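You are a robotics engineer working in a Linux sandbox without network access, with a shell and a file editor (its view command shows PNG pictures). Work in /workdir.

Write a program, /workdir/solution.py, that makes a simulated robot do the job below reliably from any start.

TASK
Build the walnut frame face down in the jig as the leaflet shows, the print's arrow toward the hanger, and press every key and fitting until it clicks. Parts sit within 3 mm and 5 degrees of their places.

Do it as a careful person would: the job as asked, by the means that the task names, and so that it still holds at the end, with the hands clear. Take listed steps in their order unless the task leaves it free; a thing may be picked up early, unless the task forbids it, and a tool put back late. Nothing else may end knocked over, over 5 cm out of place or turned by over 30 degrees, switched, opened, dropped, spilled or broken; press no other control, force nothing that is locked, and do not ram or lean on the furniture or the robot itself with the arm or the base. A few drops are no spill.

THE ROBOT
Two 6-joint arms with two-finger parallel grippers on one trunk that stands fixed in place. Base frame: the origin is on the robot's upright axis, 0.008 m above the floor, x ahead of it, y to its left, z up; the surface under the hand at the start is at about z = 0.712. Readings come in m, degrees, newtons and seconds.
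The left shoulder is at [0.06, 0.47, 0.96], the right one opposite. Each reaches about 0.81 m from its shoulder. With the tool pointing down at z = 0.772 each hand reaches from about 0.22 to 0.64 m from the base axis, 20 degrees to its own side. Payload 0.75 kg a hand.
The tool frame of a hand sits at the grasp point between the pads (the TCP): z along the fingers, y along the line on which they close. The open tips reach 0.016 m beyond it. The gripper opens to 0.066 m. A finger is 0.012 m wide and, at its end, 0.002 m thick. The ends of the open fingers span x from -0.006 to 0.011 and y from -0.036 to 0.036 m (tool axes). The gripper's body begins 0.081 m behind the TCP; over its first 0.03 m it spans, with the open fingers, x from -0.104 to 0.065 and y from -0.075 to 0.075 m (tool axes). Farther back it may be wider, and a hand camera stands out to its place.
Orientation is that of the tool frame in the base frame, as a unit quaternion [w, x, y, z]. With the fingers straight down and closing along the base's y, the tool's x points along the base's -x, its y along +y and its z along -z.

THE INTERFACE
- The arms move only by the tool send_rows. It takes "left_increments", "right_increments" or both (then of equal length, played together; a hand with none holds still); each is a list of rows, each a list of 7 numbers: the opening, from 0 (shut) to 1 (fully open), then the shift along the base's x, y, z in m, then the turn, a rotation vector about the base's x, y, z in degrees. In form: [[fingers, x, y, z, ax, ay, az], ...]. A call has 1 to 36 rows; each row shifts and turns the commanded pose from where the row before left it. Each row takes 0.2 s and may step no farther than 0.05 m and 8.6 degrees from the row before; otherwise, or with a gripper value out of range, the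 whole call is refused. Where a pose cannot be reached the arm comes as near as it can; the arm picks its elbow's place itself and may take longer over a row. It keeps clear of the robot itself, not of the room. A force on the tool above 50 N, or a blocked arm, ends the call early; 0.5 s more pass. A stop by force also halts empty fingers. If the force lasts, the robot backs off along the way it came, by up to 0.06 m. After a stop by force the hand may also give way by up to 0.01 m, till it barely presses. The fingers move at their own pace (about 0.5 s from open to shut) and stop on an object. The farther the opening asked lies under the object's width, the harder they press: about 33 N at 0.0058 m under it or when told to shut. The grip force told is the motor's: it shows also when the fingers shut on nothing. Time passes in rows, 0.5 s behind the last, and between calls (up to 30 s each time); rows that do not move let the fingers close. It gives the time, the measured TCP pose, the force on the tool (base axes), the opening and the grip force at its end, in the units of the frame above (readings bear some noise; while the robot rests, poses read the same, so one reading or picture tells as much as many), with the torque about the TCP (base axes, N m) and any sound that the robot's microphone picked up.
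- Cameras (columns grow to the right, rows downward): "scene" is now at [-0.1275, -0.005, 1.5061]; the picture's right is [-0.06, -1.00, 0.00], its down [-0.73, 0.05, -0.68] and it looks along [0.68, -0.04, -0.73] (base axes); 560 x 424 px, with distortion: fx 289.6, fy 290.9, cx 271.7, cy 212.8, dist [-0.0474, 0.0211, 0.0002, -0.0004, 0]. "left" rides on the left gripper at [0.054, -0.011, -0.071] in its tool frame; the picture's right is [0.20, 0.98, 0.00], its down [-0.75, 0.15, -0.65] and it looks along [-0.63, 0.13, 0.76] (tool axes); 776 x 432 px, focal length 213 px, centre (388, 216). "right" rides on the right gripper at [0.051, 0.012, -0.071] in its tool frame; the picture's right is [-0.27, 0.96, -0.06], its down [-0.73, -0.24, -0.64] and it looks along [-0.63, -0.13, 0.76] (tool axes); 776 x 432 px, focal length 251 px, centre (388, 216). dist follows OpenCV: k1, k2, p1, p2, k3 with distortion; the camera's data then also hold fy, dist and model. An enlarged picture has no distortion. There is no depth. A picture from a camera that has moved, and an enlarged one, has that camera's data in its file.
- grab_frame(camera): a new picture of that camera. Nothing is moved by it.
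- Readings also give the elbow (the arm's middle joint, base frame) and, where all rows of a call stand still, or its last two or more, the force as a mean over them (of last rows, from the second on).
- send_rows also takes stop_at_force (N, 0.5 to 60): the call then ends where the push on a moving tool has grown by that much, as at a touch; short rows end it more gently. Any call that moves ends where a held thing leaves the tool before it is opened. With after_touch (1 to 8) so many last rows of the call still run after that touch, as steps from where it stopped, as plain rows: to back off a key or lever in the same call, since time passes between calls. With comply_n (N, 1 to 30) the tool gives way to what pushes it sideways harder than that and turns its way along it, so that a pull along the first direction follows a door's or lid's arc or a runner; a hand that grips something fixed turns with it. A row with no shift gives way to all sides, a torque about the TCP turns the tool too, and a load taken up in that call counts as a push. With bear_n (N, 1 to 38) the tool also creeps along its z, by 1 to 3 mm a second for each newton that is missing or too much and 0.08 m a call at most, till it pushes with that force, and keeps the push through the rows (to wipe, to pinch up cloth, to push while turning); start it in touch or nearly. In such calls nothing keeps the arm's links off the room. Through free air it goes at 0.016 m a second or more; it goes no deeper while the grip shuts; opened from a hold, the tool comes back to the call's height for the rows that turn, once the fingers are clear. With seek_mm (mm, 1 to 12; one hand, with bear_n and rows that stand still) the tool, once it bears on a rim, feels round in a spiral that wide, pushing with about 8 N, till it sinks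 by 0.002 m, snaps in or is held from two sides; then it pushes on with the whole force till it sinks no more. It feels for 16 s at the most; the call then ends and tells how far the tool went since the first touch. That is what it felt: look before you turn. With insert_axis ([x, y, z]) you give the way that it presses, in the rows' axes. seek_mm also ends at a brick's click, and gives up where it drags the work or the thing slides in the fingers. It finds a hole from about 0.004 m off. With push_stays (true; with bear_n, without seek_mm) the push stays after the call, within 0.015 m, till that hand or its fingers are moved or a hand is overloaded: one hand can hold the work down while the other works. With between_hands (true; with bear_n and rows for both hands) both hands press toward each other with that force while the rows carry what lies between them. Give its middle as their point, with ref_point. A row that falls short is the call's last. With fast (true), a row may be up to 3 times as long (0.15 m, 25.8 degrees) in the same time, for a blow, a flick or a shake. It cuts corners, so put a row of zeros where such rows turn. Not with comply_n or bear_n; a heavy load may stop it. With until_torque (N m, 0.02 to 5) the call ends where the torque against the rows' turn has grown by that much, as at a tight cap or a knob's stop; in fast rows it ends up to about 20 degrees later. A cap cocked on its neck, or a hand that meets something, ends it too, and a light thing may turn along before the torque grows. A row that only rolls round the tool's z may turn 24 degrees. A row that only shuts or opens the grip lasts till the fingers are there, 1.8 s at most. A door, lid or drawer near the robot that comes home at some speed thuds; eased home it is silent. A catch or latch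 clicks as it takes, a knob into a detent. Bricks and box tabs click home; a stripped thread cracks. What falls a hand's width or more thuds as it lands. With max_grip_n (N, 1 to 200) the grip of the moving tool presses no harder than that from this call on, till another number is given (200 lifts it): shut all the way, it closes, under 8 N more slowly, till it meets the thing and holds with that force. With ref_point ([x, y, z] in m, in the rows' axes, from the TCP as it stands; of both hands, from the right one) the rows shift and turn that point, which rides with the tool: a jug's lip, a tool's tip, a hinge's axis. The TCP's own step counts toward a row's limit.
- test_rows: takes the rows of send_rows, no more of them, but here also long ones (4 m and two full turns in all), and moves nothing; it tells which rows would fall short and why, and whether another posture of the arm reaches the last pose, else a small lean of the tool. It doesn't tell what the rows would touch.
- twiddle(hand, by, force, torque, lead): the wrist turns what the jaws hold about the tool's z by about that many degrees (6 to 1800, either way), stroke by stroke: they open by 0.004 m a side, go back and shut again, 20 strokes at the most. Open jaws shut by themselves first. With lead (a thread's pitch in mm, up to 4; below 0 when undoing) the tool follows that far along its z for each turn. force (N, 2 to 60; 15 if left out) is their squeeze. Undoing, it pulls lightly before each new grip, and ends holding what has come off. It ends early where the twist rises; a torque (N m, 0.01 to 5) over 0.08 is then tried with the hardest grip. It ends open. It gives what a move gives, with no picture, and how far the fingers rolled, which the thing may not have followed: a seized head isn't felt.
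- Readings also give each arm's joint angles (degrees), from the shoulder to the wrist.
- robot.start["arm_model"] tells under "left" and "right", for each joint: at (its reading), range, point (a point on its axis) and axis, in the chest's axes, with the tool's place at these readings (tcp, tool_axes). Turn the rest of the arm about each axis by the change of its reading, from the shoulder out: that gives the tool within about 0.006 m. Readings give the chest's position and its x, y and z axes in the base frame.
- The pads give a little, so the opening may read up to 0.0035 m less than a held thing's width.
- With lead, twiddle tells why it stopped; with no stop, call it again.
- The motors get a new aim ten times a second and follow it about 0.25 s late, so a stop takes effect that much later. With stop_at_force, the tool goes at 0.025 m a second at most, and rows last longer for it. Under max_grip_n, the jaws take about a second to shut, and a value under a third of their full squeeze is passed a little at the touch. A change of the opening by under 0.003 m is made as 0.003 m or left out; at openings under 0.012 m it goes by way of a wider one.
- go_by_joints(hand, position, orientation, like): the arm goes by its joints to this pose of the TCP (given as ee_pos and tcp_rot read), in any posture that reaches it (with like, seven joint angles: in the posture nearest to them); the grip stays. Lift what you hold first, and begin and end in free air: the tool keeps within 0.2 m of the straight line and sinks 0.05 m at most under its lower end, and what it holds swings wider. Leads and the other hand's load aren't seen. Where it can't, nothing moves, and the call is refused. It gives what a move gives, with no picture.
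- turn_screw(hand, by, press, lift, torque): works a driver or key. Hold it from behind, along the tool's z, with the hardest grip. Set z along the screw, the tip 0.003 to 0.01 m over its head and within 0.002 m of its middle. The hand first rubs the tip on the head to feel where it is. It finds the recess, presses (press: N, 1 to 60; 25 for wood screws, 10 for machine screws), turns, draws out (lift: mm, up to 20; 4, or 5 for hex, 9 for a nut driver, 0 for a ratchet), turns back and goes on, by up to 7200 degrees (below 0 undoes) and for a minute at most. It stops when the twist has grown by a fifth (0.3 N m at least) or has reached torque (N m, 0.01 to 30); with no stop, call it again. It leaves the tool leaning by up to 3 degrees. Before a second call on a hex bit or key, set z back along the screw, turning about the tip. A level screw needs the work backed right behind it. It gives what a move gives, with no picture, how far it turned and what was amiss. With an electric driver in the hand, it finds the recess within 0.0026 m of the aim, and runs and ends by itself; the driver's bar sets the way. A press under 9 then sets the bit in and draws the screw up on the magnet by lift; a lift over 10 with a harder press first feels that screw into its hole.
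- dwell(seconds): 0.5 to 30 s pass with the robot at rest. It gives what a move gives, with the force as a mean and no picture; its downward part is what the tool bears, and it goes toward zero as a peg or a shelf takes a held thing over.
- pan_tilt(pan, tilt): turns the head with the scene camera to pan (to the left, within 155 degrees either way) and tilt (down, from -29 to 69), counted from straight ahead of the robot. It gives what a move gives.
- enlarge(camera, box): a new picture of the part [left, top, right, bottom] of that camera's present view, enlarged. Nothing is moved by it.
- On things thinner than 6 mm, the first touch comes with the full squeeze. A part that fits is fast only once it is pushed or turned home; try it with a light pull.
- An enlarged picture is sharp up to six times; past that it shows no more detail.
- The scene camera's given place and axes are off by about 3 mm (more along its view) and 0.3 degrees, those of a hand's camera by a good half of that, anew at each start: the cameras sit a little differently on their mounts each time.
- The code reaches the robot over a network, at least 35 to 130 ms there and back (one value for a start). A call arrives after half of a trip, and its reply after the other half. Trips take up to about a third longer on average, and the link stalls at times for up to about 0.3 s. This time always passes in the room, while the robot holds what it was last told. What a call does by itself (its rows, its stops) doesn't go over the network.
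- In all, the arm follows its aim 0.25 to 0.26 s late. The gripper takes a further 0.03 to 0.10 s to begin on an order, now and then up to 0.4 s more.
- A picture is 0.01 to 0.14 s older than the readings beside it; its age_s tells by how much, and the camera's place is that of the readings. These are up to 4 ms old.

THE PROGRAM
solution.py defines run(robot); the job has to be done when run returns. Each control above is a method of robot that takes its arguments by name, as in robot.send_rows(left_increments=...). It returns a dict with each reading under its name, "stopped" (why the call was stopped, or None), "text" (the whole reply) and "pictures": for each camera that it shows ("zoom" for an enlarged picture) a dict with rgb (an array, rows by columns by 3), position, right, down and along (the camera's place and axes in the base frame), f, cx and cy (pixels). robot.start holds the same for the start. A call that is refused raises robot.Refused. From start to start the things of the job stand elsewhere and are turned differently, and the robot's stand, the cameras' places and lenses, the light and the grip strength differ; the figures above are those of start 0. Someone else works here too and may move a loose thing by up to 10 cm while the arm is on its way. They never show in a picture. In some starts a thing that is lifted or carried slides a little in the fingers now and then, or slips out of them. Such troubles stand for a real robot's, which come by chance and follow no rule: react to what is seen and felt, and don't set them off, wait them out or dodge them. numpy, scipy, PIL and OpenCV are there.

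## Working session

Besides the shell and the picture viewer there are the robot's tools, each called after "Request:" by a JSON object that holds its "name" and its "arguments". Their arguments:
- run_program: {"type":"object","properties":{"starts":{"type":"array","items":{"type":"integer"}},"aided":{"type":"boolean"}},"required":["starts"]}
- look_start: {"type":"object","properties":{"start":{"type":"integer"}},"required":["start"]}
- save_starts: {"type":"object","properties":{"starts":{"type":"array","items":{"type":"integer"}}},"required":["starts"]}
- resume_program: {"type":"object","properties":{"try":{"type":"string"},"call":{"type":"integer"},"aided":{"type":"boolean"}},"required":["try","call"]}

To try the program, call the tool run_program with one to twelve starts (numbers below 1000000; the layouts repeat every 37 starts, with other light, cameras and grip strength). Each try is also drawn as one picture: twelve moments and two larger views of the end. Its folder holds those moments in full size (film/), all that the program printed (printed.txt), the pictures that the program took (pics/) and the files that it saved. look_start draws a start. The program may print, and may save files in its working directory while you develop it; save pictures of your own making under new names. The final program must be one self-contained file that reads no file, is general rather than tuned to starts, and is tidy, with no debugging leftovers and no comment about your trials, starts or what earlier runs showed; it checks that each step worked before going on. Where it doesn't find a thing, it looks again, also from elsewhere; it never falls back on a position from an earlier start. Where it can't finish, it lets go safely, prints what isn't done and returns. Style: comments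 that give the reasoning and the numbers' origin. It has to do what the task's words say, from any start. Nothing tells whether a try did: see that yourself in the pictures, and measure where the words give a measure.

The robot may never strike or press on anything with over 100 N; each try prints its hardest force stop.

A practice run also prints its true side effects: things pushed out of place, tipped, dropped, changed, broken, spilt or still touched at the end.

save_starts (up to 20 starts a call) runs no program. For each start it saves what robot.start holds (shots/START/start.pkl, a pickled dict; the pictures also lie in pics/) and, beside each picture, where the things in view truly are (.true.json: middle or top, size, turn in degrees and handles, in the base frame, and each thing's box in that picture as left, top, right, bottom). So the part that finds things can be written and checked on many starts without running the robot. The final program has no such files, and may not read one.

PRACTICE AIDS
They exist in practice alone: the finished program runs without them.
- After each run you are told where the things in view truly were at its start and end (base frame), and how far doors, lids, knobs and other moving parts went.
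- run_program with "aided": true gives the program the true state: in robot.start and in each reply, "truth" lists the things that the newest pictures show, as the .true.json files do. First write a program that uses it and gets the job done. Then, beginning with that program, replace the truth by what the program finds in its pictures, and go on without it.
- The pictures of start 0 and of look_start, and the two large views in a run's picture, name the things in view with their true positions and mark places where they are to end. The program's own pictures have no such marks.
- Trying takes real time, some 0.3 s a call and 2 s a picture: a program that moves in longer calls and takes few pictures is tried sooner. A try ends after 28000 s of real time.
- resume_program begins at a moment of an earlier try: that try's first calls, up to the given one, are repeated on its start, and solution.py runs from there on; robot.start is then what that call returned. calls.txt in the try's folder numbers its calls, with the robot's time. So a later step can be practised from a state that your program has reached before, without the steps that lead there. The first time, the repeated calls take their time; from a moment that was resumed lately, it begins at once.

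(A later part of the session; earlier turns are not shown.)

Request:
{"name": "run_program", "arguments": {"starts": [135,117,74,76,82,120,47,48,51,53,54,62], "aided": true}}

```text
start 135: the program ran to its end; ended at 1582 s after 901 calls; force stops 0; side effects: none; picture: runs/036_start135/film.png
truly, at the start (base frame, m): long moulding middle [0.54, 0.277, 0.738], turned -2.0 degrees; short moulding middle [0.532, 0.208, 0.738], turned -8.0 degrees; long moulding middle [0.501, 0.114, 0.738], turned 0.0 degrees; short moulding middle [0.586, 0.37, 0.738], turned -149.0 degrees; acrylic pane middle [0.522, -0.361, 0.795], turned -91.0 degrees; window mount middle [0.562, -0.362, 0.795], turned -91.0 degrees; red pickup print middle [0.603, -0.363, 0.795], turned -91.0 degrees; studded backing board middle [0.641, -0.363, 0.795], turned -91.0 degrees; dovetail key middle [0.67, -0.243, 0.729], turned 59.0 degrees; retaining button middle [0.433, -0.254, 0.728], turned 131.0 degrees; dovetail key middle [0.407, -0.284, 0.729], turned 85.0 degrees; retaining button middle [0.382, -0.398, 0.728], turned 111.0 degrees; dovetail key middle [0.348, 0.214, 0.729], turned 58.0 degrees; retaining button middle [0.355, -0.148, 0.728], turned 90.0 degrees; dovetail key middle [0.327, -0.205, 0.729], turned -117.0 degrees; retaining button middle [0.617, -0.238, 0.728], turned 63.0 degrees
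truly, at the end (base frame, m): long moulding middle [0.606, -0.063, 0.756], turned 89.0 degrees; short moulding middle [0.532, 0.04, 0.756], turned 179.0 degrees; long moulding middle [0.455, -0.06, 0.756], turned -91.0 degrees; short moulding middle [0.528, -0.162, 0.756], turned -1.0 degrees; red pickup print middle [0.529, -0.061, 0.759], turned 89.0 degrees; studded backing board middle [0.529, -0.062, 0.765], turned -91.0 degrees; dovetail key middle [0.45, -0.164, 0.757], turned 91.0 degrees; retaining button middle [0.604, -0.062, 0.771], turned 161.0 degrees; dovetail key middle [0.606, -0.167, 0.757], turned 180.0 degrees; retaining button middle [0.528, -0.16, 0.771], turned -72.0 degrees; dovetail key middle [0.454, 0.044, 0.757], turned -1.0 degrees; retaining button middle [0.532, 0.038, 0.771], turned -150.0 degrees; dovetail key middle [0.611, 0.041, 0.757], turned -91.0 degrees; retaining button middle [0.457, -0.06, 0.771], turned 60.0 degrees; sawtooth hanger middle [0.559, -0.063, 0.77], turned -91.0 degrees; wall buffer middle [0.496, -0.001, 0.771], turned -129.0 degrees

start 117: the program ran to its end; ended at 1481 s after 826 calls; force stops 0; side effects: none; picture: runs/036_start117/film.png
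truly, at the start (base frame, m): long moulding middle [0.531, 0.219, 0.746], turned 1.0 degrees; short moulding middle [0.5, 0.273, 0.746], turned 6.0 degrees; long moulding middle [0.518, 0.326, 0.746], turned 3.0 degrees; short moulding middle [0.557, 0.4, 0.746], turned 5.0 degrees; acrylic pane middle [0.563, -0.292, 0.805], turned -85.0 degrees; window mount middle [0.605, -0.288, 0.805], turned -85.0 degrees; red pickup print middle [0.647, -0.284, 0.805], turned -85.0 degrees; studded backing board middle [0.686, -0.281, 0.805], turned -85.0 degrees; dovetail key middle [0.387, -0.031, 0.737], turned -24.0 degrees; retaining button middle [0.551, 0.459, 0.735], turned 14.0 degrees; dovetail key middle [0.351, 0.037, 0.737], turned -1.0 degrees; retaining button middle [0.358, 0.191, 0.735], turned 79.0 degrees; dovetail key middle [0.509, -0.37, 0.737], turned -177.0 degrees; retaining button middle [0.503, -0.182, 0.735], turned -66.0 degrees; dovetail key middle [0.457, -0.404, 0.737], turned 53.0 degrees; retaining button middle [0.405, -0.226, 0.735], turned 67.0 degrees
truly, at the end (base frame, m): long moulding middle [0.462, 0.0, 0.765], turned -85.0 degrees; short moulding middle [0.53, 0.111, 0.765], turned -175.0 degrees; long moulding middle [0.618, 0.014, 0.765], turned 95.0 degrees; short moulding middle [0.55, -0.098, 0.765], turned 5.0 degrees; red pickup print middle [0.541, 0.007, 0.768], turned 95.0 degrees; studded backing board middle [0.54, 0.006, 0.775], turned -85.0 degrees; dovetail key middle [0.449, 0.107, 0.766], turned 5.0 degrees; retaining button middle [0.53, 0.109, 0.78], turned -70.0 degrees; dovetail key middle [0.612, 0.122, 0.766], turned 98.0 degrees; retaining button middle [0.616, 0.014, 0.78], turned -139.0 degrees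; dovetail key middle [0.631, -0.093, 0.766], turned -177.0 degrees; retaining button middle [0.464, 0.0, 0.78], turned -15.0 degrees; dovetail key middle [0.469, -0.108, 0.766], turned 95.0 degrees; retaining button middle [0.55, -0.096, 0.78], turned -137.0 degrees; sawtooth hanger middle [0.572, 0.009, 0.779], turned -85.0 degrees; wall buffer middle [0.51, -0.061, 0.78], turned -101.0 degrees

start 74: the program ran to its end; ended at 1647 s after 1046 calls; force stops 0; side effects: the hand isn't clear of mitre buffer1; picture: runs/036_start74/film.png
truly, at the start (base frame, m): long moulding middle [0.472, 0.16, 0.728], turned 2.0 degrees; short moulding middle [0.569, 0.224, 0.728], turned -165.0 degrees; long moulding middle [0.466, 0.415, 0.728], turned 16.0 degrees; short moulding middle [0.572, 0.328, 0.728], turned -9.0 degrees; acrylic pane middle [0.489, -0.319, 0.787], turned -88.0 degrees; window mount middle [0.531, -0.318, 0.788], turned -88.0 degrees; red pickup print middle [0.573, -0.316, 0.788], turned -88.0 degrees; studded backing board middle [0.612, -0.315, 0.788], turned -88.0 degrees; retaining button middle [0.438, 0.278, 0.718], turned 17.0 degrees; dovetail key middle [0.386, -0.384, 0.719], turned 7.0 degrees; retaining button middle [0.324, 0.009, 0.718], turned 7.0 degrees; dovetail key middle [0.396, -0.436, 0.719], turned -156.0 degrees; dovetail key middle [0.455, -0.428, 0.719], turned 60.0 degrees; retaining button middle [0.306, 0.068, 0.718], turned 114.0 degrees; sawtooth hanger middle [0.333, -0.232, 0.717], turned 124.0 degrees; wall buffer middle [0.306, 0.159, 0.719], turned -14.0 degrees
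truly, at the end (base frame, m): 
<run_path>.Trouble: the buffer did not go into its seat

start 76: the program ran to its end; ended at 1258 s after 750 calls; force stops 0; side effects: none; picture: runs/036_start76/film.png
truly, at the start (base frame, m): long moulding middle [0.445, 0.288, 0.745], turned 7.0 degrees; short moulding middle [0.454, 0.341, 0.745], turned -177.0 degrees; long moulding middle [0.318, 0.415, 0.745], turned -177.0 degrees; short moulding middle [0.39, 0.506, 0.745], turned 16.0 degrees; acrylic pane middle [0.502, -0.206, 0.798], turned -83.0 degrees; window mount middle [0.54, -0.201, 0.798], turned -83.0 degrees; red pickup print middle [0.577, -0.196, 0.798], turned -83.0 degrees; studded backing board middle [0.612, -0.192, 0.798], turned -83.0 degrees; dovetail key middle [0.288, 0.071, 0.736], turned -168.0 degrees; retaining button middle [0.307, 0.31, 0.735], turned 68.0 degrees; retaining button middle [0.589, -0.059, 0.735], turned -36.0 degrees; dovetail key middle [0.423, -0.341, 0.736], turned -101.0 degrees; retaining button middle [0.343, -0.019, 0.735], turned -7.0 degrees; dovetail key middle [0.281, 0.166, 0.736], turned -105.0 degrees; retaining button middle [0.386, -0.24, 0.735], turned 112.0 degrees; sawtooth hanger middle [0.384, -0.097, 0.735], turned -101.0 degrees
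truly, at the end (base frame, m): long moulding middle [0.395, 0.084, 0.762], turned -83.0 degrees; short moulding middle [0.453, 0.186, 0.762], turned -173.0 degrees; long moulding middle [0.535, 0.101, 0.762], turned 97.0 degrees; short moulding middle [0.476, -0.002, 0.762], turned 7.0 degrees; studded backing board middle [0.463, 0.093, 0.771], turned -83.0 degrees; dovetail key middle [0.38, 0.18, 0.763], turned 9.0 degrees; retaining button middle [0.453, 0.184, 0.775], turned -104.0 degrees; dovetail key middle [0.549, 0.004, 0.763], turned -174.0 degrees; retaining button middle [0.396, 0.084, 0.775], turned -28.0 degrees; dovetail key middle [0.403, -0.013, 0.763], turned 95.0 degrees; retaining button middle [0.533, 0.101, 0.775], turned -15.0 degrees; dovetail key middle [0.526, 0.197, 0.763], turned -80.0 degrees; retaining button middle [0.476, 0.0, 0.775], turned 165.0 degrees; sawtooth hanger middle [0.491, 0.097, 0.774], turned -83.0 degrees; wall buffer middle [0.438, 0.033, 0.776], turned -29.0 degrees; wall buffer middle [0.424, 0.146, 0.776], turned -2.0 degrees

start 82: the program ran to its end; ended at 1468 s after 861 calls; force stops 1, the hardest at 58 N; side effects: none; picture: runs/036_start82/film.png
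truly, at the start (base frame, m): long moulding middle [0.459, 0.394, 0.739], turned -17.0 degrees; short moulding middle [0.45, 0.135, 0.739], turned -5.0 degrees; long moulding middle [0.55, 0.312, 0.739], turned -2.0 degrees; short moulding middle [0.495, 0.214, 0.739], turned -10.0 degrees; acrylic pane middle [0.546, -0.359, 0.799], turned -84.0 degrees; window mount middle [0.589, -0.355, 0.799], turned -84.0 degrees; red pickup print middle [0.632, -0.35, 0.799], turned -84.0 degrees; studded backing board middle [0.671, -0.346, 0.799], turned -84.0 degrees; dovetail key middle [0.357, -0.119, 0.729], turned 97.0 degrees; retaining button middle [0.419, -0.445, 0.728], turned 140.0 degrees; dovetail key middle [0.359, -0.413, 0.729], turned 49.0 degrees; retaining button middle [0.366, 0.234, 0.728], turned 84.0 degrees; dovetail key middle [0.28, 0.338, 0.729], turned 65.0 degrees; retaining button middle [0.463, -0.299, 0.728], turned 119.0 degrees; retaining button middle [0.39, -0.252, 0.728], turned 159.0 degrees; sawtooth hanger middle [0.318, 0.073, 0.728], turned 165.0 degrees
truly, at the end (base frame, m): long moulding middle [0.599, -0.052, 0.758], turned 96.0 degrees; short moulding middle [0.509, 0.045, 0.758], turned -174.0 degrees; long moulding middle [0.441, -0.07, 0.758], turned -84.0 degrees; short moulding middle [0.531, -0.167, 0.758], turned 6.0 degrees; red pickup print middle [0.521, -0.059, 0.762], turned 96.0 degrees; studded backing board middle [0.521, -0.062, 0.768], turned -84.0 degrees; dovetail key middle [0.426, 0.04, 0.76], turned 6.0 degrees; retaining button middle [0.531, -0.165, 0.774], turned 175.0 degrees; dovetail key middle [0.614, -0.161, 0.76], turned 8.0 degrees; retaining button middle [0.509, 0.043, 0.774], turned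 39.0 degrees; dovetail key middle [0.591, 0.057, 0.76], turned 96.0 degrees; retaining button middle [0.443, -0.069, 0.774], turned 18.0 degrees; dovetail key middle [0.449, -0.179, 0.76], turned -84.0 degrees; retaining button middle [0.597, -0.052, 0.774], turned -94.0 degrees; sawtooth hanger middle [0.553, -0.058, 0.773], turned -84.0 degrees; wall buffer middle [0.478, -0.001, 0.774], turned -25.0 degrees

start 120: the program ran to its end; ended at 1416 s after 891 calls; force stops 0; side effects: none; picture: runs/036_start120/film.png
truly, at the start (base frame, m): long moulding middle [0.494, 0.093, 0.729], turned 166.0 degrees; short moulding middle [0.402, 0.264, 0.729], turned -5.0 degrees; long moulding middle [0.505, 0.183, 0.729], turned -14.0 degrees; short moulding middle [0.535, 0.369, 0.729], turned 28.0 degrees; acrylic pane middle [0.567, -0.383, 0.781], turned -83.0 degrees; window mount middle [0.604, -0.378, 0.781], turned -83.0 degrees; red pickup print middle [0.642, -0.374, 0.781], turned -83.0 degrees; studded backing board middle [0.676, -0.369, 0.781], turned -83.0 degrees; dovetail key middle [0.346, -0.126, 0.72], turned -41.0 degrees; retaining button middle [0.476, -0.242, 0.719], turned -77.0 degrees; dovetail key middle [0.323, 0.044, 0.72], turned 150.0 degrees; retaining button middle [0.31, 0.096, 0.719], turned -120.0 degrees; dovetail key middle [0.588, -0.247, 0.72], turned 48.0 degrees; retaining button middle [0.516, -0.489, 0.719], turned 1.0 degrees; dovetail key middle [0.442, -0.473, 0.72], turned -111.0 degrees; retaining button middle [0.509, -0.297, 0.719], turned -103.0 degrees
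truly, at the end (base frame, m): long moulding middle [0.46, -0.094, 0.745], turned -83.0 degrees; short moulding middle [0.518, 0.008, 0.745], turned -173.0 degrees; long moulding middle [0.599, -0.077, 0.745], turned 97.0 degrees; short moulding middle [0.541, -0.177, 0.745], turned 7.0 degrees; studded backing board middle [0.528, -0.084, 0.754], turned -83.0 degrees; dovetail key middle [0.446, 0.002, 0.746], turned 7.0 degrees; retaining button middle [0.597, -0.077, 0.759], turned -135.0 degrees; dovetail key middle [0.59, 0.019, 0.746], turned 97.0 degrees; retaining button middle [0.518, 0.006, 0.759], turned -171.0 degrees; dovetail key middle [0.613, -0.172, 0.746], turned -175.0 degrees; retaining button middle [0.54, -0.176, 0.759], turned 39.0 degrees; dovetail key middle [0.469, -0.189, 0.746], turned 97.0 degrees; retaining button middle [0.462, -0.093, 0.759], turned 86.0 degrees; sawtooth hanger middle [0.556, -0.081, 0.758], turned -83.0 degrees; wall buffer middle [0.504, -0.144, 0.759], turned 1.0 degrees; wall buffer middle [0.49, -0.032, 0.759], turned 42.0 degrees
truly, parts that move: mailer right front ear turns from 90 (shut) to 0 (open) degrees: -0 at the start, -0 to -0 on the way, -0 at the end; mailer right inner wall turns from 90 (shut) to 0 (open) degrees: -0 at the start, -0 to -0 on the way, -0 at the end

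start 47: the program ran to its end; ended at 1349 s after 759 calls; force stops 0; side effects: none; picture: runs/036_start47/film.png
truly, at the start (base frame, m): long moulding middle [0.647, 0.283, 0.737], turned -172.0 degrees; short moulding middle [0.412, 0.389, 0.737], turned -4.0 degrees; long moulding middle [0.461, 0.249, 0.737], turned -3.0 degrees; short moulding middle [0.365, 0.171, 0.737], turned 149.0 degrees; acrylic pane middle [0.45, -0.355, 0.789], turned -91.0 degrees; window mount middle [0.487, -0.356, 0.789], turned -91.0 degrees; red pickup print middle [0.525, -0.357, 0.789], turned -91.0 degrees; studded backing board middle [0.559, -0.358, 0.789], turned -91.0 degrees; dovetail key middle [0.277, -0.234, 0.728], turned -113.0 degrees; retaining button middle [0.366, -0.417, 0.727], turned 97.0 degrees; dovetail key middle [0.285, 0.044, 0.728], turned -6.0 degrees; retaining button middle [0.38, -0.359, 0.727], turned -59.0 degrees; retaining button middle [0.301, -0.372, 0.727], turned 45.0 degrees; dovetail key middle [0.308, -0.49, 0.728], turned -19.0 degrees; retaining button middle [0.373, -0.231, 0.727], turned -151.0 degrees; sawtooth hanger middle [0.248, 0.311, 0.727], turned 28.0 degrees
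truly, at the end (base frame, m): long moulding middle [0.524, -0.057, 0.753], turned 89.0 degrees; short moulding middle [0.453, -0.148, 0.753], turned -1.0 degrees; long moulding middle [0.386, -0.054, 0.753], turned -91.0 degrees; short moulding middle [0.457, 0.037, 0.753], turned 179.0 degrees; studded backing board middle [0.455, -0.056, 0.762], turned -91.0 degrees; dovetail key middle [0.381, -0.149, 0.754], turned 89.0 degrees; retaining button middle [0.453, -0.146, 0.767], turned 100.0 degrees; dovetail key middle [0.529, 0.038, 0.754], turned -91.0 degrees; retaining button middle [0.388, -0.054, 0.767], turned -151.0 degrees; dovetail key middle [0.386, 0.042, 0.754], turned -1.0 degrees; retaining button middle [0.523, -0.057, 0.767], turned -105.0 degrees; dovetail key middle [0.524, -0.152, 0.754], turned -4.0 degrees; retaining button middle [0.457, 0.035, 0.767], turned -92.0 degrees; sawtooth hanger middle [0.483, -0.056, 0.766], turned -91.0 degrees; wall buffer middle [0.425, 0.001, 0.767], turned -116.0 degrees; wall buffer middle [0.422, -0.111, 0.767], turned -110.0 degrees

start 48: the program ran to its end; ended at 1201 s after 757 calls; force stops 0; side effects: none; picture: runs/036_start48/film.png
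truly, at the start (base frame, m): long moulding middle [0.667, 0.384, 0.732], turned -150.0 degrees; short moulding middle [0.467, 0.372, 0.732], turned 12.0 degrees; long moulding middle [0.459, 0.292, 0.732], turned 14.0 degrees; short moulding middle [0.479, 0.215, 0.732], turned -3.0 degrees; acrylic pane middle [0.455, -0.268, 0.784], turned -91.0 degrees; window mount middle [0.493, -0.269, 0.784], turned -91.0 degrees; red pickup print middle [0.531, -0.27, 0.784], turned -91.0 degrees; studded backing board middle [0.565, -0.27, 0.784], turned -91.0 degrees; dovetail key middle [0.389, -0.165, 0.723], turned 103.0 degrees; retaining button middle [0.33, -0.073, 0.722], turned 95.0 degrees; retaining button middle [0.542, -0.135, 0.722], turned -19.0 degrees; retaining button middle [0.316, 0.173, 0.722], turned 58.0 degrees; dovetail key middle [0.419, -0.128, 0.723], turned -138.0 degrees; retaining button middle [0.323, -0.116, 0.722], turned -103.0 degrees; sawtooth hanger middle [0.324, 0.069, 0.722], turned -1.0 degrees; wall buffer middle [0.318, 0.032, 0.723], turned 64.0 degrees
truly, at the end (base frame, m): long moulding middle [0.531, 0.03, 0.749], turned 89.0 degrees; short moulding middle [0.459, -0.061, 0.749], turned -1.0 degrees; long moulding middle [0.391, 0.034, 0.749], turned -91.0 degrees; short moulding middle [0.463, 0.126, 0.749], turned 179.0 degrees; red pickup print middle [0.46, 0.032, 0.751], turned 89.0 degrees; studded backing board middle [0.46, 0.033, 0.757], turned -91.0 degrees; dovetail key middle [0.531, -0.066, 0.75], turned 177.0 degrees; retaining button middle [0.393, 0.034, 0.762], turned 150.0 degrees; dovetail key middle [0.391, 0.13, 0.75], turned 177.0 degrees; retaining button middle [0.459, -0.059, 0.762], turned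 -22.0 degrees; dovetail key middle [0.386, -0.062, 0.75], turned 92.0 degrees; retaining button middle [0.463, 0.124, 0.762], turned -123.0 degrees; dovetail key middle [0.536, 0.126, 0.75], turned 89.0 degrees; retaining button middle [0.529, 0.031, 0.762], turned -90.0 degrees; sawtooth hanger middle [0.488, 0.032, 0.761], turned -92.0 degrees; wall buffer middle [0.427, -0.023, 0.762], turned 22.0 degrees

start 51: the program ran to its end; ended at 1573 s after 922 calls; force stops 0; side effects: none; picture: runs/036_start51/film.png
truly, at the start (base frame, m): long moulding middle [0.539, 0.213, 0.74], turned 3.0 degrees; short moulding middle [0.468, 0.354, 0.74], turned -11.0 degrees; long moulding middle [0.519, 0.283, 0.74], turned 9.0 degrees; short moulding middle [0.519, 0.407, 0.74], turned -18.0 degrees; acrylic pane middle [0.481, -0.289, 0.796], turned -93.0 degrees; window mount middle [0.522, -0.291, 0.796], turned -93.0 degrees; red pickup print middle [0.562, -0.293, 0.796], turned -93.0 degrees; studded backing board middle [0.6, -0.295, 0.797], turned -93.0 degrees; dovetail key middle [0.3, -0.149, 0.731], turned 114.0 degrees; retaining button middle [0.311, -0.394, 0.73], turned -104.0 degrees; dovetail key middle [0.408, -0.151, 0.731], turned 100.0 degrees; retaining button middle [0.411, -0.4, 0.73], turned -139.0 degrees; dovetail key middle [0.505, -0.407, 0.731], turned 140.0 degrees; retaining button middle [0.36, 0.26, 0.73], turned -31.0 degrees; dovetail key middle [0.328, -0.32, 0.731], turned 17.0 degrees; retaining button middle [0.346, -0.259, 0.73], turned 158.0 degrees
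truly, at the end (base frame, m): long moulding middle [0.422, 0.013, 0.758], turned -93.0 degrees; short moulding middle [0.501, 0.11, 0.758], turned 177.0 degrees; long moulding middle [0.572, 0.006, 0.758], turned 87.0 degrees; short moulding middle [0.493, -0.09, 0.758], turned -3.0 degrees; studded backing board middle [0.497, 0.009, 0.767], turned -93.0 degrees; dovetail key middle [0.424, 0.117, 0.759], turned -3.0 degrees; retaining button middle [0.57, 0.006, 0.772], turned 131.0 degrees; dovetail key middle [0.58, 0.109, 0.759], turned 86.0 degrees; retaining button middle [0.493, -0.088, 0.772], turned 59.0 degrees; dovetail key middle [0.57, -0.097, 0.759], turned 177.0 degrees; retaining button middle [0.501, 0.108, 0.772], turned 150.0 degrees; dovetail key middle [0.414, -0.09, 0.759], turned -91.0 degrees; retaining button middle [0.424, 0.013, 0.772], turned -112.0 degrees; sawtooth hanger middle [0.527, 0.008, 0.771], turned -93.0 degrees; wall buffer middle [0.465, 0.071, 0.773], turned 93.0 degrees; wall buffer middle [0.459, -0.05, 0.773], turned 1.0 degrees

start 53: the program ran to its end; ended at 1311 s after 774 calls; force stops 0; side effects: none; picture: runs/036_start53/film.png
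truly, at the start (base frame, m): long moulding middle [0.43, 0.218, 0.739], turned -173.0 degrees; short moulding middle [0.431, 0.417, 0.739], turned 12.0 degrees; long moulding middle [0.663, 0.419, 0.739], turned -99.0 degrees; short moulding middle [0.488, 0.298, 0.739], turned -5.0 degrees; acrylic pane middle [0.517, -0.268, 0.792], turned -89.0 degrees; window mount middle [0.555, -0.268, 0.792], turned -89.0 degrees; red pickup print middle [0.593, -0.267, 0.792], turned -89.0 degrees; studded backing board middle [0.628, -0.267, 0.792], turned -89.0 degrees; dovetail key middle [0.557, 0.393, 0.73], turned 139.0 degrees; retaining button middle [0.409, -0.208, 0.729], turned 7.0 degrees; dovetail key middle [0.426, -0.165, 0.73], turned 43.0 degrees; retaining button middle [0.339, -0.08, 0.729], turned 3.0 degrees; dovetail key middle [0.377, -0.297, 0.73], turned 45.0 degrees; retaining button middle [0.377, -0.185, 0.729], turned 159.0 degrees; dovetail key middle [0.31, 0.197, 0.73], turned -115.0 degrees; retaining button middle [0.316, -0.151, 0.729], turned -30.0 degrees
truly, at the end (base frame, m): long moulding middle [0.442, 0.031, 0.756], turned -89.0 degrees; short moulding middle [0.513, -0.062, 0.756], turned 1.0 degrees; long moulding middle [0.582, 0.032, 0.756], turned 91.0 degrees; short moulding middle [0.511, 0.126, 0.756], turned -179.0 degrees; studded backing board middle [0.511, 0.032, 0.764], turned -90.0 degrees; dovetail key middle [0.584, 0.129, 0.757], turned 91.0 degrees; retaining button middle [0.513, -0.06, 0.769], turned 53.0 degrees; dovetail key middle [0.586, -0.064, 0.757], turned -1.0 degrees; retaining button middle [0.511, 0.124, 0.769], turned -7.0 degrees; dovetail key middle [0.44, -0.066, 0.757], turned -89.0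 degrees; retaining button middle [0.444, 0.031, 0.769], turned -81.0 degrees; dovetail key middle [0.438, 0.127, 0.757], turned 2.0 degrees; retaining button middle [0.581, 0.032, 0.769], turned 0.0 degrees; sawtooth hanger middle [0.54, 0.032, 0.768], turned -89.0 degrees; wall buffer middle [0.479, 0.089, 0.769], turned -112.0 degrees; wall buffer middle [0.48, -0.025, 0.769], turned 9.0 degrees

start 54: the program ran to its end; ended at 1183 s after 737 calls; force stops 0; side effects: none; picture: runs/036_start54/film.png
truly, at the start (base frame, m): long moulding middle [0.42, 0.515, 0.744], turned 1.0 degrees; short moulding middle [0.273, 0.197, 0.744], turned 82.0 degrees; long moulding middle [0.54, 0.405, 0.744], turned -173.0 degrees; short moulding middle [0.461, 0.232, 0.744], turned -3.0 degrees; acrylic pane middle [0.411, -0.233, 0.799], turned -92.0 degrees; window mount middle [0.45, -0.235, 0.799], turned -92.0 degrees; red pickup print middle [0.489, -0.236, 0.799], turned -92.0 degrees; studded backing board middle [0.525, -0.238, 0.799], turned -92.0 degrees; dovetail key middle [0.237, -0.367, 0.735], turned 118.0 degrees; retaining button middle [0.293, 0.308, 0.734], turned 78.0 degrees; dovetail key middle [0.235, 0.038, 0.735], turned -78.0 degrees; retaining button middle [0.245, -0.01, 0.734], turned -17.0 degrees; dovetail key middle [0.427, -0.091, 0.735], turned 1.0 degrees; retaining button middle [0.651, -0.216, 0.734], turned -148.0 degrees; retaining button middle [0.566, 0.455, 0.734], turned -50.0 degrees; sawtooth hanger middle [0.288, -0.319, 0.734], turned 0.0 degrees
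truly, at the end (base frame, m): long moulding middle [0.495, 0.064, 0.761], turned 88.0 degrees; short moulding middle [0.426, 0.164, 0.761], turned 178.0 degrees; long moulding middle [0.35, 0.07, 0.761], turned -92.0 degrees; short moulding middle [0.42, -0.03, 0.761], turned -2.0 degrees; studded backing board middle [0.422, 0.066, 0.77], turned -92.0 degrees; dovetail key middle [0.495, -0.036, 0.763], turned -1.0 degrees; retaining button middle [0.352, 0.07, 0.775], turned -12.0 degrees; dovetail key middle [0.351, 0.169, 0.763], turned -180.0 degrees; retaining button middle [0.493, 0.064, 0.775], turned 76.0 degrees; dovetail key middle [0.502, 0.164, 0.763], turned 88.0 degrees; retaining button middle [0.42, -0.028, 0.775], turned -178.0 degrees; dovetail key middle [0.344, -0.03, 0.763], turned 89.0 degrees; retaining button middle [0.426, 0.162, 0.775], turned 128.0 degrees; sawtooth hanger middle [0.451, 0.065, 0.774], turned -92.0 degrees; wall buffer middle [0.387, 0.009, 0.775], turned 144.0 degrees; wall buffer middle [0.391, 0.126, 0.775], turned 89.0 degrees

start 62: the program ran to its end; ended at 407 s after 230 calls; force stops 0; side effects: none; picture: runs/036_start62/film.png
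truly, at the start (base frame, m): long moulding middle [0.469, 0.356, 0.733], turned 8.0 degrees; short moulding middle [0.418, 0.206, 0.733], turned -1.0 degrees; long moulding middle [0.43, 0.286, 0.733], turned 3.0 degrees; short moulding middle [0.472, 0.459, 0.733], turned -10.0 degrees; acrylic pane middle [0.435, -0.284, 0.793], turned -88.0 degrees; window mount middle [0.477, -0.282, 0.793], turned -88.0 degrees; red pickup print middle [0.52, -0.281, 0.793], turned -88.0 degrees; studded backing board middle [0.559, -0.28, 0.793], turned -88.0 degrees; retaining button middle [0.352, -0.41, 0.723], turned 76.0 degrees; dovetail key middle [0.331, -0.196, 0.724], turned 34.0 degrees; retaining button middle [0.259, 0.081, 0.723], turned 105.0 degrees; retaining button middle [0.334, -0.361, 0.723], turned 35.0 degrees; dovetail key middle [0.376, -0.157, 0.724], turned 24.0 degrees; retaining button middle [0.314, 0.355, 0.723], turned 26.0 degrees; sawtooth hanger middle [0.253, 0.202, 0.722], turned -93.0 degrees; wall buffer middle [0.498, -0.165, 0.724], turned -90.0 degrees
truly, at the end (base frame, m): long moulding middle [0.511, 0.019, 0.753], turned 92.0 degrees; short moulding middle [0.428, 0.122, 0.753], turned -178.0 degrees; long moulding middle [0.352, 0.014, 0.753], turned -88.0 degrees; short moulding middle [0.435, -0.088, 0.753], turned 2.0 degrees; acrylic pane middle [0.435, -0.284, 0.793], turned -88.0 degrees; window mount middle [0.477, -0.282, 0.793], turned -88.0 degrees; red pickup print middle [0.52, -0.281, 0.793], turned -88.0 degrees; studded backing board middle [0.559, -0.28, 0.793], turned -88.0 degrees; dovetail key middle [0.51, 0.128, 0.755], turned -88.0 degrees; retaining button middle [0.352, -0.41, 0.723], turned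 76.0 degrees; retaining button middle [0.259, 0.081, 0.723], turned 105.0 degrees; retaining button middle [0.334, -0.361, 0.723], turned 35.0 degrees; retaining button middle [0.314, 0.355, 0.723], turned 26.0 degrees; sawtooth hanger middle [0.253, 0.202, 0.722], turned -93.0 degrees; wall buffer middle [0.266, -0.169, 0.724], turned 49.0 degrees; label middle [0.378, 0.605, 0.792], turned -88.0 degrees
<run_path>.Trouble: the right arm has no clear way
```

```bash
cd /workdir; for s in 135 117 74 76 82 120 47 48 51 53 54 62; do echo "== $s"; grep -E "TROUBLE|LOST|MOVED|AGAIN|force|thud|ALL DONE|left the" runs/036_start$s/out.txt | cut -c1-170 | head -30; done
```

```text
== 135
[60 189s] TROUBLE a long is no longer where it was
[64 197s] AGAIN [(array([598.65, 265.78, 736.38]), 0.1935834736073977)]
[297 618s] TROUBLE the key has shifted in the fingers
[900 1734s] ALL DONE clicks 11
== 117
[436 950s] TROUBLE the fingers closed to 6.4 mm on the backing
[649 1374s] TROUBLE the button did not go into its seat
[825 1663s] ALL DONE clicks 11
== 74
[690 1268s] TROUBLE the buffer is not in its seat
[698 1291s] AGAIN [(array([459.06,  -7.43, 771.49]), 92.30104913447474)]
[752 1435s] TROUBLE the buffer did not go into its seat
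[804 1549s] TROUBLE the buffer did not go into its seat
[856 1650s] TROUBLE the buffer did not go into its seat
[906 1751s] TROUBLE the buffer did not go into its seat
[959 1853s] TROUBLE the buffer did not go into its seat
[979 1888s] TROUBLE a buffer is no longer where it was
[997 1929s] AGAIN [(array([284.22, -96.73, 726.93]), 0.4711169250498547)]
[1039 2020s] TROUBLE the buffer did not go into its seat
== 76
[749 1443s] ALL DONE clicks 12
== 82
[108 274s]   >> stopped in row 6 (left hand): the held thing left the tool; the commanded pose is now the measured one None
[108 274s] TROUBLE the left arm was stopped: stopped in row 6 (left hand): the held thing left the tool; the commanded pose is now the measured one
[109 274s] LOST long [530.87 315.42 849.5 ]
[117 298s] AGAIN [(array([541.21, 320.31, 737.77]), 0.5539262600769296)]
[369 694s]   >> stopped in row 8 (right hand): the held thing left the tool; the commanded pose is now the measured one None
[369 694s] TROUBLE the right arm was stopped: stopped in row 8 (right hand): the held thing left the tool; the commanded pose is now the measured one
[370 695s] LOST pane [ 542.32 -380.22  891.26]
[436 832s]   >> stopped in row 22 (right hand): the force on the tool passed its limit at 58 N (the readings are from after the stop); the commanded pose is now the measu
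[436 832s] TROUBLE the right arm was stopped: stopped in row 22 (right hand): the force on the tool passed its limit at 58 N (the readings are from after the stop); the c
[860 1617s] ALL DONE clicks 11
== 120
[96 257s] TROUBLE a long is no longer where it was
[100 264s] AGAIN [(array([538.94, 128.62, 735.57]), 0.1266214290656135)]
[552 1145s] TROUBLE the backing does not lie flat in the frame
[890 1671s] ALL DONE clicks 11
== 47
[116 314s] TROUBLE a short is no longer where it was
[130 361s] AGAIN [(array([327.97,   6.85, 733.26]), 0.7010224349229218)]
[758 1532s] ALL DONE clicks 11
== 48
[756 1403s] ALL DONE clicks 11
== 51
[596 1252s] TROUBLE the button did not go into its seat
[780 1591s] TROUBLE the buffer did not go into its seat
[921 1832s] ALL DONE clicks 11
== 53
[65 207s] TROUBLE a moulding has shifted in the fingers
[253 526s] TROUBLE a key is no longer where it was
[266 538s] AGAIN [(array([ 320.87, -242.54,  726.78]), 0.9125092311494649)]
[773 1435s] ALL DONE clicks 11
== 54
[171 386s] TROUBLE the fingers closed to 13 mm on the key
[736 1362s] ALL DONE clicks 11
== 62
[174 396s] TROUBLE the right arm has no clear way
[182 413s] TROUBLE the right arm has no clear way
[190 435s] TROUBLE the right arm has no clear way
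[198 454s] TROUBLE the right arm has no clear way
[206 473s] TROUBLE the right arm has no clear way
[214 493s] TROUBLE the right arm has no clear way
[222 512s] TROUBLE the right arm has no clear way
[230 531s] TROUBLE the right arm has no clear way
```

```bash
cd /workdir && cat src/50_arm.py
```

```text
# ---------------------------------------------------------------------------------------------
# One arm. Paths are planned by the joints and sent as rows of the commanded pose.
# ---------------------------------------------------------------------------------------------

WIDEST = 0.066
DOWN = np.diag([-1.0, 1, -1])
TIP = np.array([3.85, 0, 16]) * MM      # the middle of the fingertips' edges, in the tool frame
CORNER = np.array([8.3, 0, 16]) * MM    # the end of these edges that is lower when the tool leans forward


class Trouble(Exception):
    """A step did not work; the message says what was seen or felt."""


# A picture that shows next to nothing leaves a fit with empty or singular arrays.
MISHAPS = (Trouble, ValueError, IndexError, ZeroDivisionError, cv2.error)


class Link:
    """Passes calls to the robot; keeps the newest readings, and the seats that were in work when a click was heard."""

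    def __init__(self, robot):
        self.robot, self.readings, self.seat, self.clicked = robot, robot.start, None, []

    def call(self, name, **arguments):
        try:
            reply = getattr(self.robot, name)(**arguments)
        except self.robot.Refused as refusal:
            raise Trouble(f"{name} was refused: {refusal}") from refusal
        if "left_ee_pos" in reply:
            self.readings = reply
        if any(word in str(reply.get("heard")) for word in ("snap", "click")):
            self.clicked.append(self.seat)
        return reply

    def picture(self, camera, box=None):
        if box is None:
            return self.call("grab_frame", camera=camera)["pictures"][camera]
        return self.call("enlarge", camera=camera, box=[int(round(b)) for b in box])["pictures"]["zoom"]


class Arm:
    # Friction stops each joint short of its command by this much, whichever way it turns, and
    # its load holds it off by the sag. Both were read from the joints in slow moves.
    PLAY = np.radians([0.13, 1.1, 0.32, 0.25, 0.25, 0.25])
    SAG = np.radians([0, 1.5, 0.37, 0, 0, 0])
    STIFFNESS = np.array([4.3, 4.3, 4.3, 2.5, 2.5, 2.5]) / DEG      # N m for each radian held off the command

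    def __init__(self, link, bench, side):
        start = link.robot.start
        self.link, self.bench, self.side, self.sign = link, bench, side, 1 if side == "left" else -1
        self.nominal = self.chain = Chain(start, side)      # as the motors tell it, and as it truly is
        self.trim = np.eye(4)                               # what a look has added at this posture
        self.shoulder = self.nominal.points[1]
        self.lens = start["pictures"][side]
        self.mount = inv(read_pose(start, side)) @ camera_pose(self.lens)
        self.command, self.samples = self.joints - self.SAG, 0
        self.opening = WIDEST
        self.held = None

    def reading(self, name):
        return np.array(self.link.readings[f"{self.side}_{name}"])

    @property
    def width(self):
        return float(self.reading("grip_width"))

    @property
    def joints(self):
        """The joint readings, refined to agree with the tool's pose, which is told more finely."""
        rough = np.radians(self.reading("joint angles"))[JOINTS]
        fine = self.nominal.solve(read_pose(self.link.readings, self.side), rough)
        return rough if fine is None or np.abs(fine - rough).max() > 1.5 * DEG else fine

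    @property
    def pose(self):
        return self.trim @ self.chain.tool(self.joints)

    # ----- planning

    def allowed(self, q):
        """Within the joints' ranges, with elbow and wrist bent enough for rows to steer them."""
        margin = np.radians([5, 2, 21, 8, 8, 4])
        return q is not None and (q > self.chain.low + margin).all() and (q < self.chain.high - margin).all() and q[4] > 12 * DEG

    def reach(self, T):
        """The joint angles, elbow up and wrist bent downward, that put the tool at T, or None."""
        out = apply(T, -0.2 * EZ) - self.chain.points[1]        # the wrist lies 0.2 m behind the TCP
        if not 0.15 < norm(out[:2]) < norm(out) + 1e-9 < 0.606:
            return None
        azimuth, fold = math.atan2(out[1], out[0]), math.acos(norm(out) / 0.606)
        rise = math.asin(out[2] / norm(out))
        # Upper arm and forearm are equally long; the upper arm rises at 78.8 degrees at reading 0.
        q = np.array([-self.sign * azimuth, 78.8 * DEG - rise - fold, 11.2 * DEG + 2 * fold, 0, 0, 0])
        _, _, axes = self.chain.links(q)
        ahead = -self.sign * axes[3]
        q[4] = math.acos(np.clip(ahead @ T[:3, 2], -1, 1))
        q[3] = math.atan2(cross(axes[4], cross(ahead, T[:3, 2])) @ axes[3], axes[4] @ cross(ahead, T[:3, 2]))
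        q[5] = -self.sign * yaw_of(inv(self.chain.tool(q)) @ T)
        q = self.chain.solve(T, q)
        if q is not None:
            q[5] = wrap(q[5])
        return q if self.allowed(q) else None

    def within_reach(self, T):
        """T, drawn in toward the shoulder, or put out from it and from the deck, as far as needed."""
        out = (T[:3, 3] - self.shoulder) * (1, 1, 0)
        way = -unit(out) * (norm(out) > 0.45) + EX * (T[0, 3] < 0.35 or norm(out) <= 0.45)
        for pull in np.arange(0, 0.3, 0.01):
            q = self.reach(shift(way * pull) @ T)
            if q is not None and self.deck_room(q) > 5 * MM:
                return shift(way * pull) @ T
        raise Trouble(f"a pose is out of the {self.side} arm's reach")

    def room(self, q, skip=()):
        """The room around the hand, its load and the forearm at these joint angles."""
        T, joints, _ = self.chain.links(q)
        movers = [hand_at(T, max(self.opening, self.width))] + ([self.held.at(T @ self.held.T)] if self.held else [])
        return min(self.bench.room(movers, skip), self.forearm_room(joints), self.deck_room(q))

    def deck_room(self, q):
        """The robot judges its distance from the deck by the readings, not by where the hand truly is."""
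        return hand_at(self.nominal.tool(q), WIDEST).gap(self.bench.deck)

    def forearm_room(self, joints):
        points = np.linspace(joints[2], joints[4], 12)      # its axis; it is 0.04 m in radius at most
        return min((b.distance(points, 0.07).min() for b in self.bench.bodies), default=0.07) - 0.04

    def line(self, T, q=None, step=0.015):
        """Joint angles along the straight way to T, from q or from where the arm is."""
        q = self.joints if q is None else q
        start = self.chain.tool(q)
        change = difference(inv(self.trim) @ T, start)
        path = []
        for share in np.linspace(0, 1, 2 + int(max(norm(change[:3]) / step, norm(change[3:]) / (7 * DEG))))[1:]:
            q = self.chain.solve(nudged(start, share * change), q)
            if q is None or (q < self.chain.low).any() or (q > self.chain.high).any():
                raise Trouble(f"a straight move is out of the {self.side} arm's reach")
            path.append(q)
        return path

    def is_clear(self, path, margin):
        for a, b in zip(path, path[1:]):
            count = 2 + int(np.abs(b - a) @ (0.7, 0.7, 0.45, 0.25, 0.25, 0.12) / 0.035)     # lever arms in m
            if any(self.room(q) < margin for q in np.linspace(a, b, count)[1:]):
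                return False
        return True

    def route(self, T):
        """Up, across and down to T, as low as leaves 2 cm of room on the way across."""
        here, goal = self.joints, self.reach(T)
        if goal is None:
            raise Trouble(f"a pose is out of the {self.side} arm's reach")

        def climb(q, height, pull):
            P = self.chain.tool(q)
            rise = max(0.02, self.bench.table + height - P[2, 3])
            path = [q]
            for up, inward in ((rise / 2, 0), (rise, 0)) + ((rise, pull),) * (pull > 0):
                way = EZ * up + unit((self.shoulder - P[:3, 3]) * (1, 1, 0)) * inward
                path += self.line(self.within_reach(shift(way) @ P), path[-1], 0.038)
            return path

        # Where the wrist has far to turn, a long load swings low, and the shoulder has to lift it farther.
        for (pull, arch), height in itertools.product(((0, 0), (0.12, 0), (0, 15), (0, 30)), np.arange(0.06, 0.43, 0.04)):
            try:
                up, down = climb(here, height, pull), climb(goal, height, pull)
            except Trouble:
                continue
            for path in (up, down) if arch else ():
                path.append(path[-1] - np.eye(6)[1] * arch * DEG)
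            if self.is_clear([up[-1], down[-1]], 0.02) and all(self.is_clear(p, min(0.006, self.room(p[0]) - MM)) for p in (up, down)):
                return up[1:] + down[::-1]
        raise Trouble(f"the {self.side} arm has no clear way")

    # ----- moving

    def rows(self, commands, step):
        """Rows that take the command through these joint angles, by straight lines in joint space."""
        rows, T = [], self.nominal.tool(self.command)
        for goal in commands:
            start = self.command
            speed = np.array([self.nominal.jacobian(q)[1] @ (goal - start) for q in np.linspace(start, goal, 5)])
            n = 1 + int(max(norm(speed[:, :3]).max() / step, norm(speed[:, 3:]).max() / (8.2 * DEG)))
            for q in np.linspace(start, goal, n + 1)[1:]:
                T, before = self.nominal.tool(q), T
                change = difference(T, before)
                rows.append([self.opening / WIDEST, *change[:3].tolist(), *(change[3:] / DEG).tolist()])
            self.command = goal
        return rows

    def still(self, count):
        return [[self.opening / WIDEST, 0, 0, 0, 0, 0, 0]] * count

    def send(self, rows, **options):
        for first in range(0, len(rows), 36):
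            reply = self.link.call("send_rows", **{self.side + "_increments": rows[first:first + 36]}, **options)
            if reply["stopped"]:
                break
        return reply

    def follow(self, path, push=None, step=0.04):
        """Move the joints through path, leading each by its play so that it comes to rest on the goal.
        With push (N, base axes) the tool is taken to be in touch with something, and bears on it so."""
        before, command, commands = self.joints, self.command, []
        load = 0 if push is None else self.jacobian(TIP)[:3].T @ push / self.STIFFNESS
        for goal in path:
            # A joint that is within 0.2 mm of its goal is best left well inside its play.
            way = np.sign(goal - before) * (np.abs(goal - before) > np.radians([0.02, 0.02, 0.03, 0.06, 0.06, 0.3]))
            way[1] = way[1] or (0.75 if push is None else 1)
            lead = way * self.PLAY - self.SAG + load
            if np.abs(before + lead - command).max() > DEG:
                commands.append(command + 0.9 * (before + lead - command))      # first take up the play
            command, before = goal + lead, goal
            commands.append(command)
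        rows = self.rows(commands, step)
        reply = self.send(rows + self.still(1))
        if reply["stopped"] or any(float(short) > 0.012 for short in re.findall(r"short by ([\d.]+) m", reply["text"])):
            self.command, self.samples = self.joints - self.SAG, 0
            raise Trouble(f"the {self.side} arm was stopped: {reply['stopped'] or 'out of reach'}")
        if push is None:
            # What is missed is partly jitter, and partly stays at this posture: take the mean over the moves.
            self.samples = 1 if len(rows) > 8 else self.samples + 1
            missed = np.clip(before - self.joints, -4 * DEG, 4 * DEG) * (1, way[1] == 1, 1, 1, 1, 1)
            self.command = self.command - missed / min(self.samples + 0.3, 3)
        return reply

    def travel(self, T, opening=None):
        """Go to T by a clear way. The fingers take up the new opening only once they have risen clear."""
        old, new = self.opening, self.opening if opening is None else min(opening, WIDEST)
        if new != old and self.room(self.joints) < 0.028:
            self.rise(0.025)
        self.trim, self.opening = np.eye(4), new
        self.follow(self.route(T))

    def straight(self, T, push=None, step=0.015):
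        return self.follow(self.line(T, step=step), push)

    def through(self, poses):
        """Slowly through these poses, in light touch with something."""
        path = [self.joints]
        for T in poses:
            path += self.line(T, path[-1], 0.006)
        self.follow(path[1:], 0 * EZ)

    def jacobian(self, point):
        here, J = self.chain.jacobian(self.joints)
        J[:3] += cross(J[3:].T, here[:3, :3] @ point).T
        return J

    def miss(self, T, point):
        """How far a point of the tool frame is from where the pose T would put it."""
        return difference(T @ shift(point), self.pose @ shift(point))

    def small_step(self, twist, point):
        """The joints' turns for a small move, which gives up some tilt and height rather than cross the shoulder's play."""
        W = 1 / np.diag(spread(0.2, 0.6, 0.6, 0.25))
        A, b = np.r_[self.jacobian(point) * W[:, None], np.eye(6) / (1.5 * DEG)], np.r_[W * twist, np.zeros(6)]
        step = np.linalg.lstsq(A, b)[0]
        if step[1] < 0 or twist[2] >= 0:
            step = np.insert(np.linalg.lstsq(np.delete(A, 1, 1), b)[0], 1, 0)
        return step

    def lower_to(self, T, point=TIP, within=1.5 * MM, tries=2):
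        """Come down on T through free air; returns what is still missed. More than 15 N is no friction, but a thing in the way."""
        self.straight(T)
        for _ in range(tries):
            miss = self.miss(T, point)
            if (norm(miss[:2]) < within and miss[2] > -1.5 * MM) or self.reading("force")[2] > 15:
                break
            self.follow([self.joints + self.small_step(miss, point)])
        return self.miss(T, point)

    def rub(self, offsets, force, point=TIP):
        """Bear down with this force and slide through these level offsets from where the tool is."""
        q = self.joints
        return self.follow([q + self.small_step(np.r_[offset[:2], 0, 0, 0, 0], point) for offset in offsets], -force * EZ)

    def rise(self, height):
        self.straight(self.within_reach(shift(height * EZ) @ self.pose))

    def park(self):
        """Beside the bench, out of the scene camera's view and of the other arm's way."""
        T = pose(tool_axes(self.sign * 30, 0), (0.25, self.sign * 0.58, 1.02))
        if norm(self.pose[:3, 3] - T[:3, 3]) > 0.07:
            self.travel(T, None if self.held else WIDEST)

    def grip(self, opening, **options):
        self.opening = float(np.clip(opening, 0, WIDEST))
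        self.send(self.still(3), **options)
        return self.width

    # ----- seeing

    def look(self, at=None, radius=0.03):
        """A picture by the hand's camera: all of its view, or enlarged about a point."""
        box = None
        if at is not None:
            whole = View(self.lens, self.pose, self.mount)
            ring = whole.project(at + radius * np.r_[np.eye(3), -np.eye(3)])
            half = whole.size * np.clip((np.ptp(ring, axis=0) / whole.size).max(), 0.2, 1) / 2
            middle = np.clip((ring.min(0) + ring.max(0)) / 2, half, whole.size - half)
            box = np.r_[middle - half, middle + half]
        return View(self.link.picture(self.side, box), self.pose, self.mount, self.side)

    def look_sharply(self):
        """All of the hand camera's view, from four enlarged tiles."""
        size = View(self.lens).size
        view = stitched([self.link.picture(self.side, np.r_[corner, np.add(corner, 0.52)] * np.tile(size, 2))
                         for corner in itertools.product((0, 0.48), repeat=2)])
        view.T, view.mount, view.hand = self.pose, self.mount, self.side
        return view

    def riders(self):
        """What moves with the camera and shows in its pictures: the fingers, then any load."""
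        return [Body("fingers", finger_shape(self.width), np.eye(4), self.side)] + ([self.held] if self.held else [])


def hand_at(T, opening, oversize=5):
    return Body("hand", hand_shape(round(opening, 3), oversize), T)


def tool_axes(heading, lean, roll=0.0, sway=0.0):
    """Fingers down, leaning so that they point toward heading, swayed to its left and rolled (degrees)."""
    return rot(EZ * heading * DEG) @ rot(EX * sway * DEG) @ rot(-EY * lean * DEG) @ DOWN @ rot(EZ * roll * DEG)
```

```bash
cd /workdir && grep -n "STEP 5" -B6 -A14 runs/036_start62/out.txt | cut -c1-200; tail -25 runs/036_start62/out.txt | cut -c1-160; ls runs/036_start62/*.pkl
```

```text
87-[168 378s]  look l [-0.4 -0.1 -0.1  0.1 -0.3 -0. ] jig 0.93/109 | key* 1.00/70 [-0.   0.  -0.3 -0.  -0.5 -0.1] | long 0.91/54 [-0.3  0.2  0.1] | short 0.76/80 [-0.2  0.1 -0.1]
88-[168 378s]   IN 1.5 [ 0.61  0.88 -0.74  0.29  0.68 -0.02] [-0.9 -0.4  2.2]
89-[172 382s]  look l [ 0.  -0.2 -1.2 -0.  -0.4 -0.3] jig 0.92/106 | key 1.00/56 [-0.8 -0.5  0. ] | long 0.81/59 [ 0.2 -0.1  0.2] | short 0.78/65 [ 0.4 -0.4  0.3]
90-[172 382s]   tries [1.] 1.0 key
91-[172 382s]   AT [0.44 0.95 0.35] 0.47663317620067136
92-[172 382s] state saved 172
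93:[172 382s] STEP 5 setting the keys in
94-[172 384s] take key right (0, -34, 0, 8.5) [ 377. -153.  727.]
95-[174 396s] TROUBLE the right arm has no clear way
96-[182 409s] take key right (0, -34, 0, 8.5) [ 377. -153.  727.]
97-[182 413s] TROUBLE the right arm has no clear way
98-[190 431s] take key right (0, -34, 0, 8.5) [ 377. -153.  727.]
99-[190 435s] TROUBLE the right arm has no clear way
100-[198 450s] take key right (0, -34, 0, 8.5) [ 377. -153.  727.]
101-[198 454s] TROUBLE the right arm has no clear way
102-[206 470s] take key right (0, -34, 0, 8.5) [ 377. -153.  727.]
103-[206 473s] TROUBLE the right arm has no clear way
104-[214 489s] take key right (0, -34, 0, 8.5) [ 377. -153.  727.]
105-[214 493s] TROUBLE the right arm has no clear way
106-[222 509s] take key right (0, -34, 0, 8.5) [ 377. -153.  727.]
107-[222 512s] TROUBLE the right arm has no clear way
[165 373s]   IN 0 [0.78 0.81 0.75 0.06 0.48 0.08] [-1.9  0.8  1.7]
[168 378s]  look l [-0.4 -0.1 -0.1  0.1 -0.3 -0. ] jig 0.93/109 | key* 1.00/70 [-0.   0.  -0.3 -0.  -0.5 -0.1] | long 0.91/54 [-0.3  0.2  0.1] | short 0.76/80 [
[168 378s]   IN 1.5 [ 0.61  0.88 -0.74  0.29  0.68 -0.02] [-0.9 -0.4  2.2]
[172 382s]  look l [ 0.  -0.2 -1.2 -0.  -0.4 -0.3] jig 0.92/106 | key 1.00/56 [-0.8 -0.5  0. ] | long 0.81/59 [ 0.2 -0.1  0.2] | short 0.78/65 [ 0.4 -0.4  0.3]
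[172 382s]   tries [1.] 1.0 key
[172 382s]   AT [0.44 0.95 0.35] 0.47663317620067136
[172 382s] state saved 172
[172 382s] STEP 5 setting the keys in
[172 384s] take key right (0, -34, 0, 8.5) [ 377. -153.  727.]
[174 396s] TROUBLE the right arm has no clear way
[182 409s] take key right (0, -34, 0, 8.5) [ 377. -153.  727.]
[182 413s] TROUBLE the right arm has no clear way
[190 431s] take key right (0, -34, 0, 8.5) [ 377. -153.  727.]
[190 435s] TROUBLE the right arm has no clear way
[198 450s] take key right (0, -34, 0, 8.5) [ 377. -153.  727.]
[198 454s] TROUBLE the right arm has no clear way
[206 470s] take key right (0, -34, 0, 8.5) [ 377. -153.  727.]
[206 473s] TROUBLE the right arm has no clear way
[214 489s] take key right (0, -34, 0, 8.5) [ 377. -153.  727.]
[214 493s] TROUBLE the right arm has no clear way
[222 509s] take key right (0, -34, 0, 8.5) [ 377. -153.  727.]
[222 512s] TROUBLE the right arm has no clear way
[230 528s] take key right (0, -34, 0, 8.5) [ 377. -153.  727.]
[230 531s] TROUBLE the right arm has no clear way
[230 531s] File "solution.py", line 2455, in take File "solution.py", line 1708, in take File "solution.py", line 924, in travel File "solution.py", line 864, i
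runs/036_start62/fol.pkl
runs/036_start62/log.pkl
runs/036_start62/start.pkl
runs/036_start62/state127.pkl
runs/036_start62/state147.pkl
runs/036_start62/state172.pkl
runs/036_start62/state58.pkl
runs/036_start62/state74.pkl
runs/036_start62/state92.pkl
```

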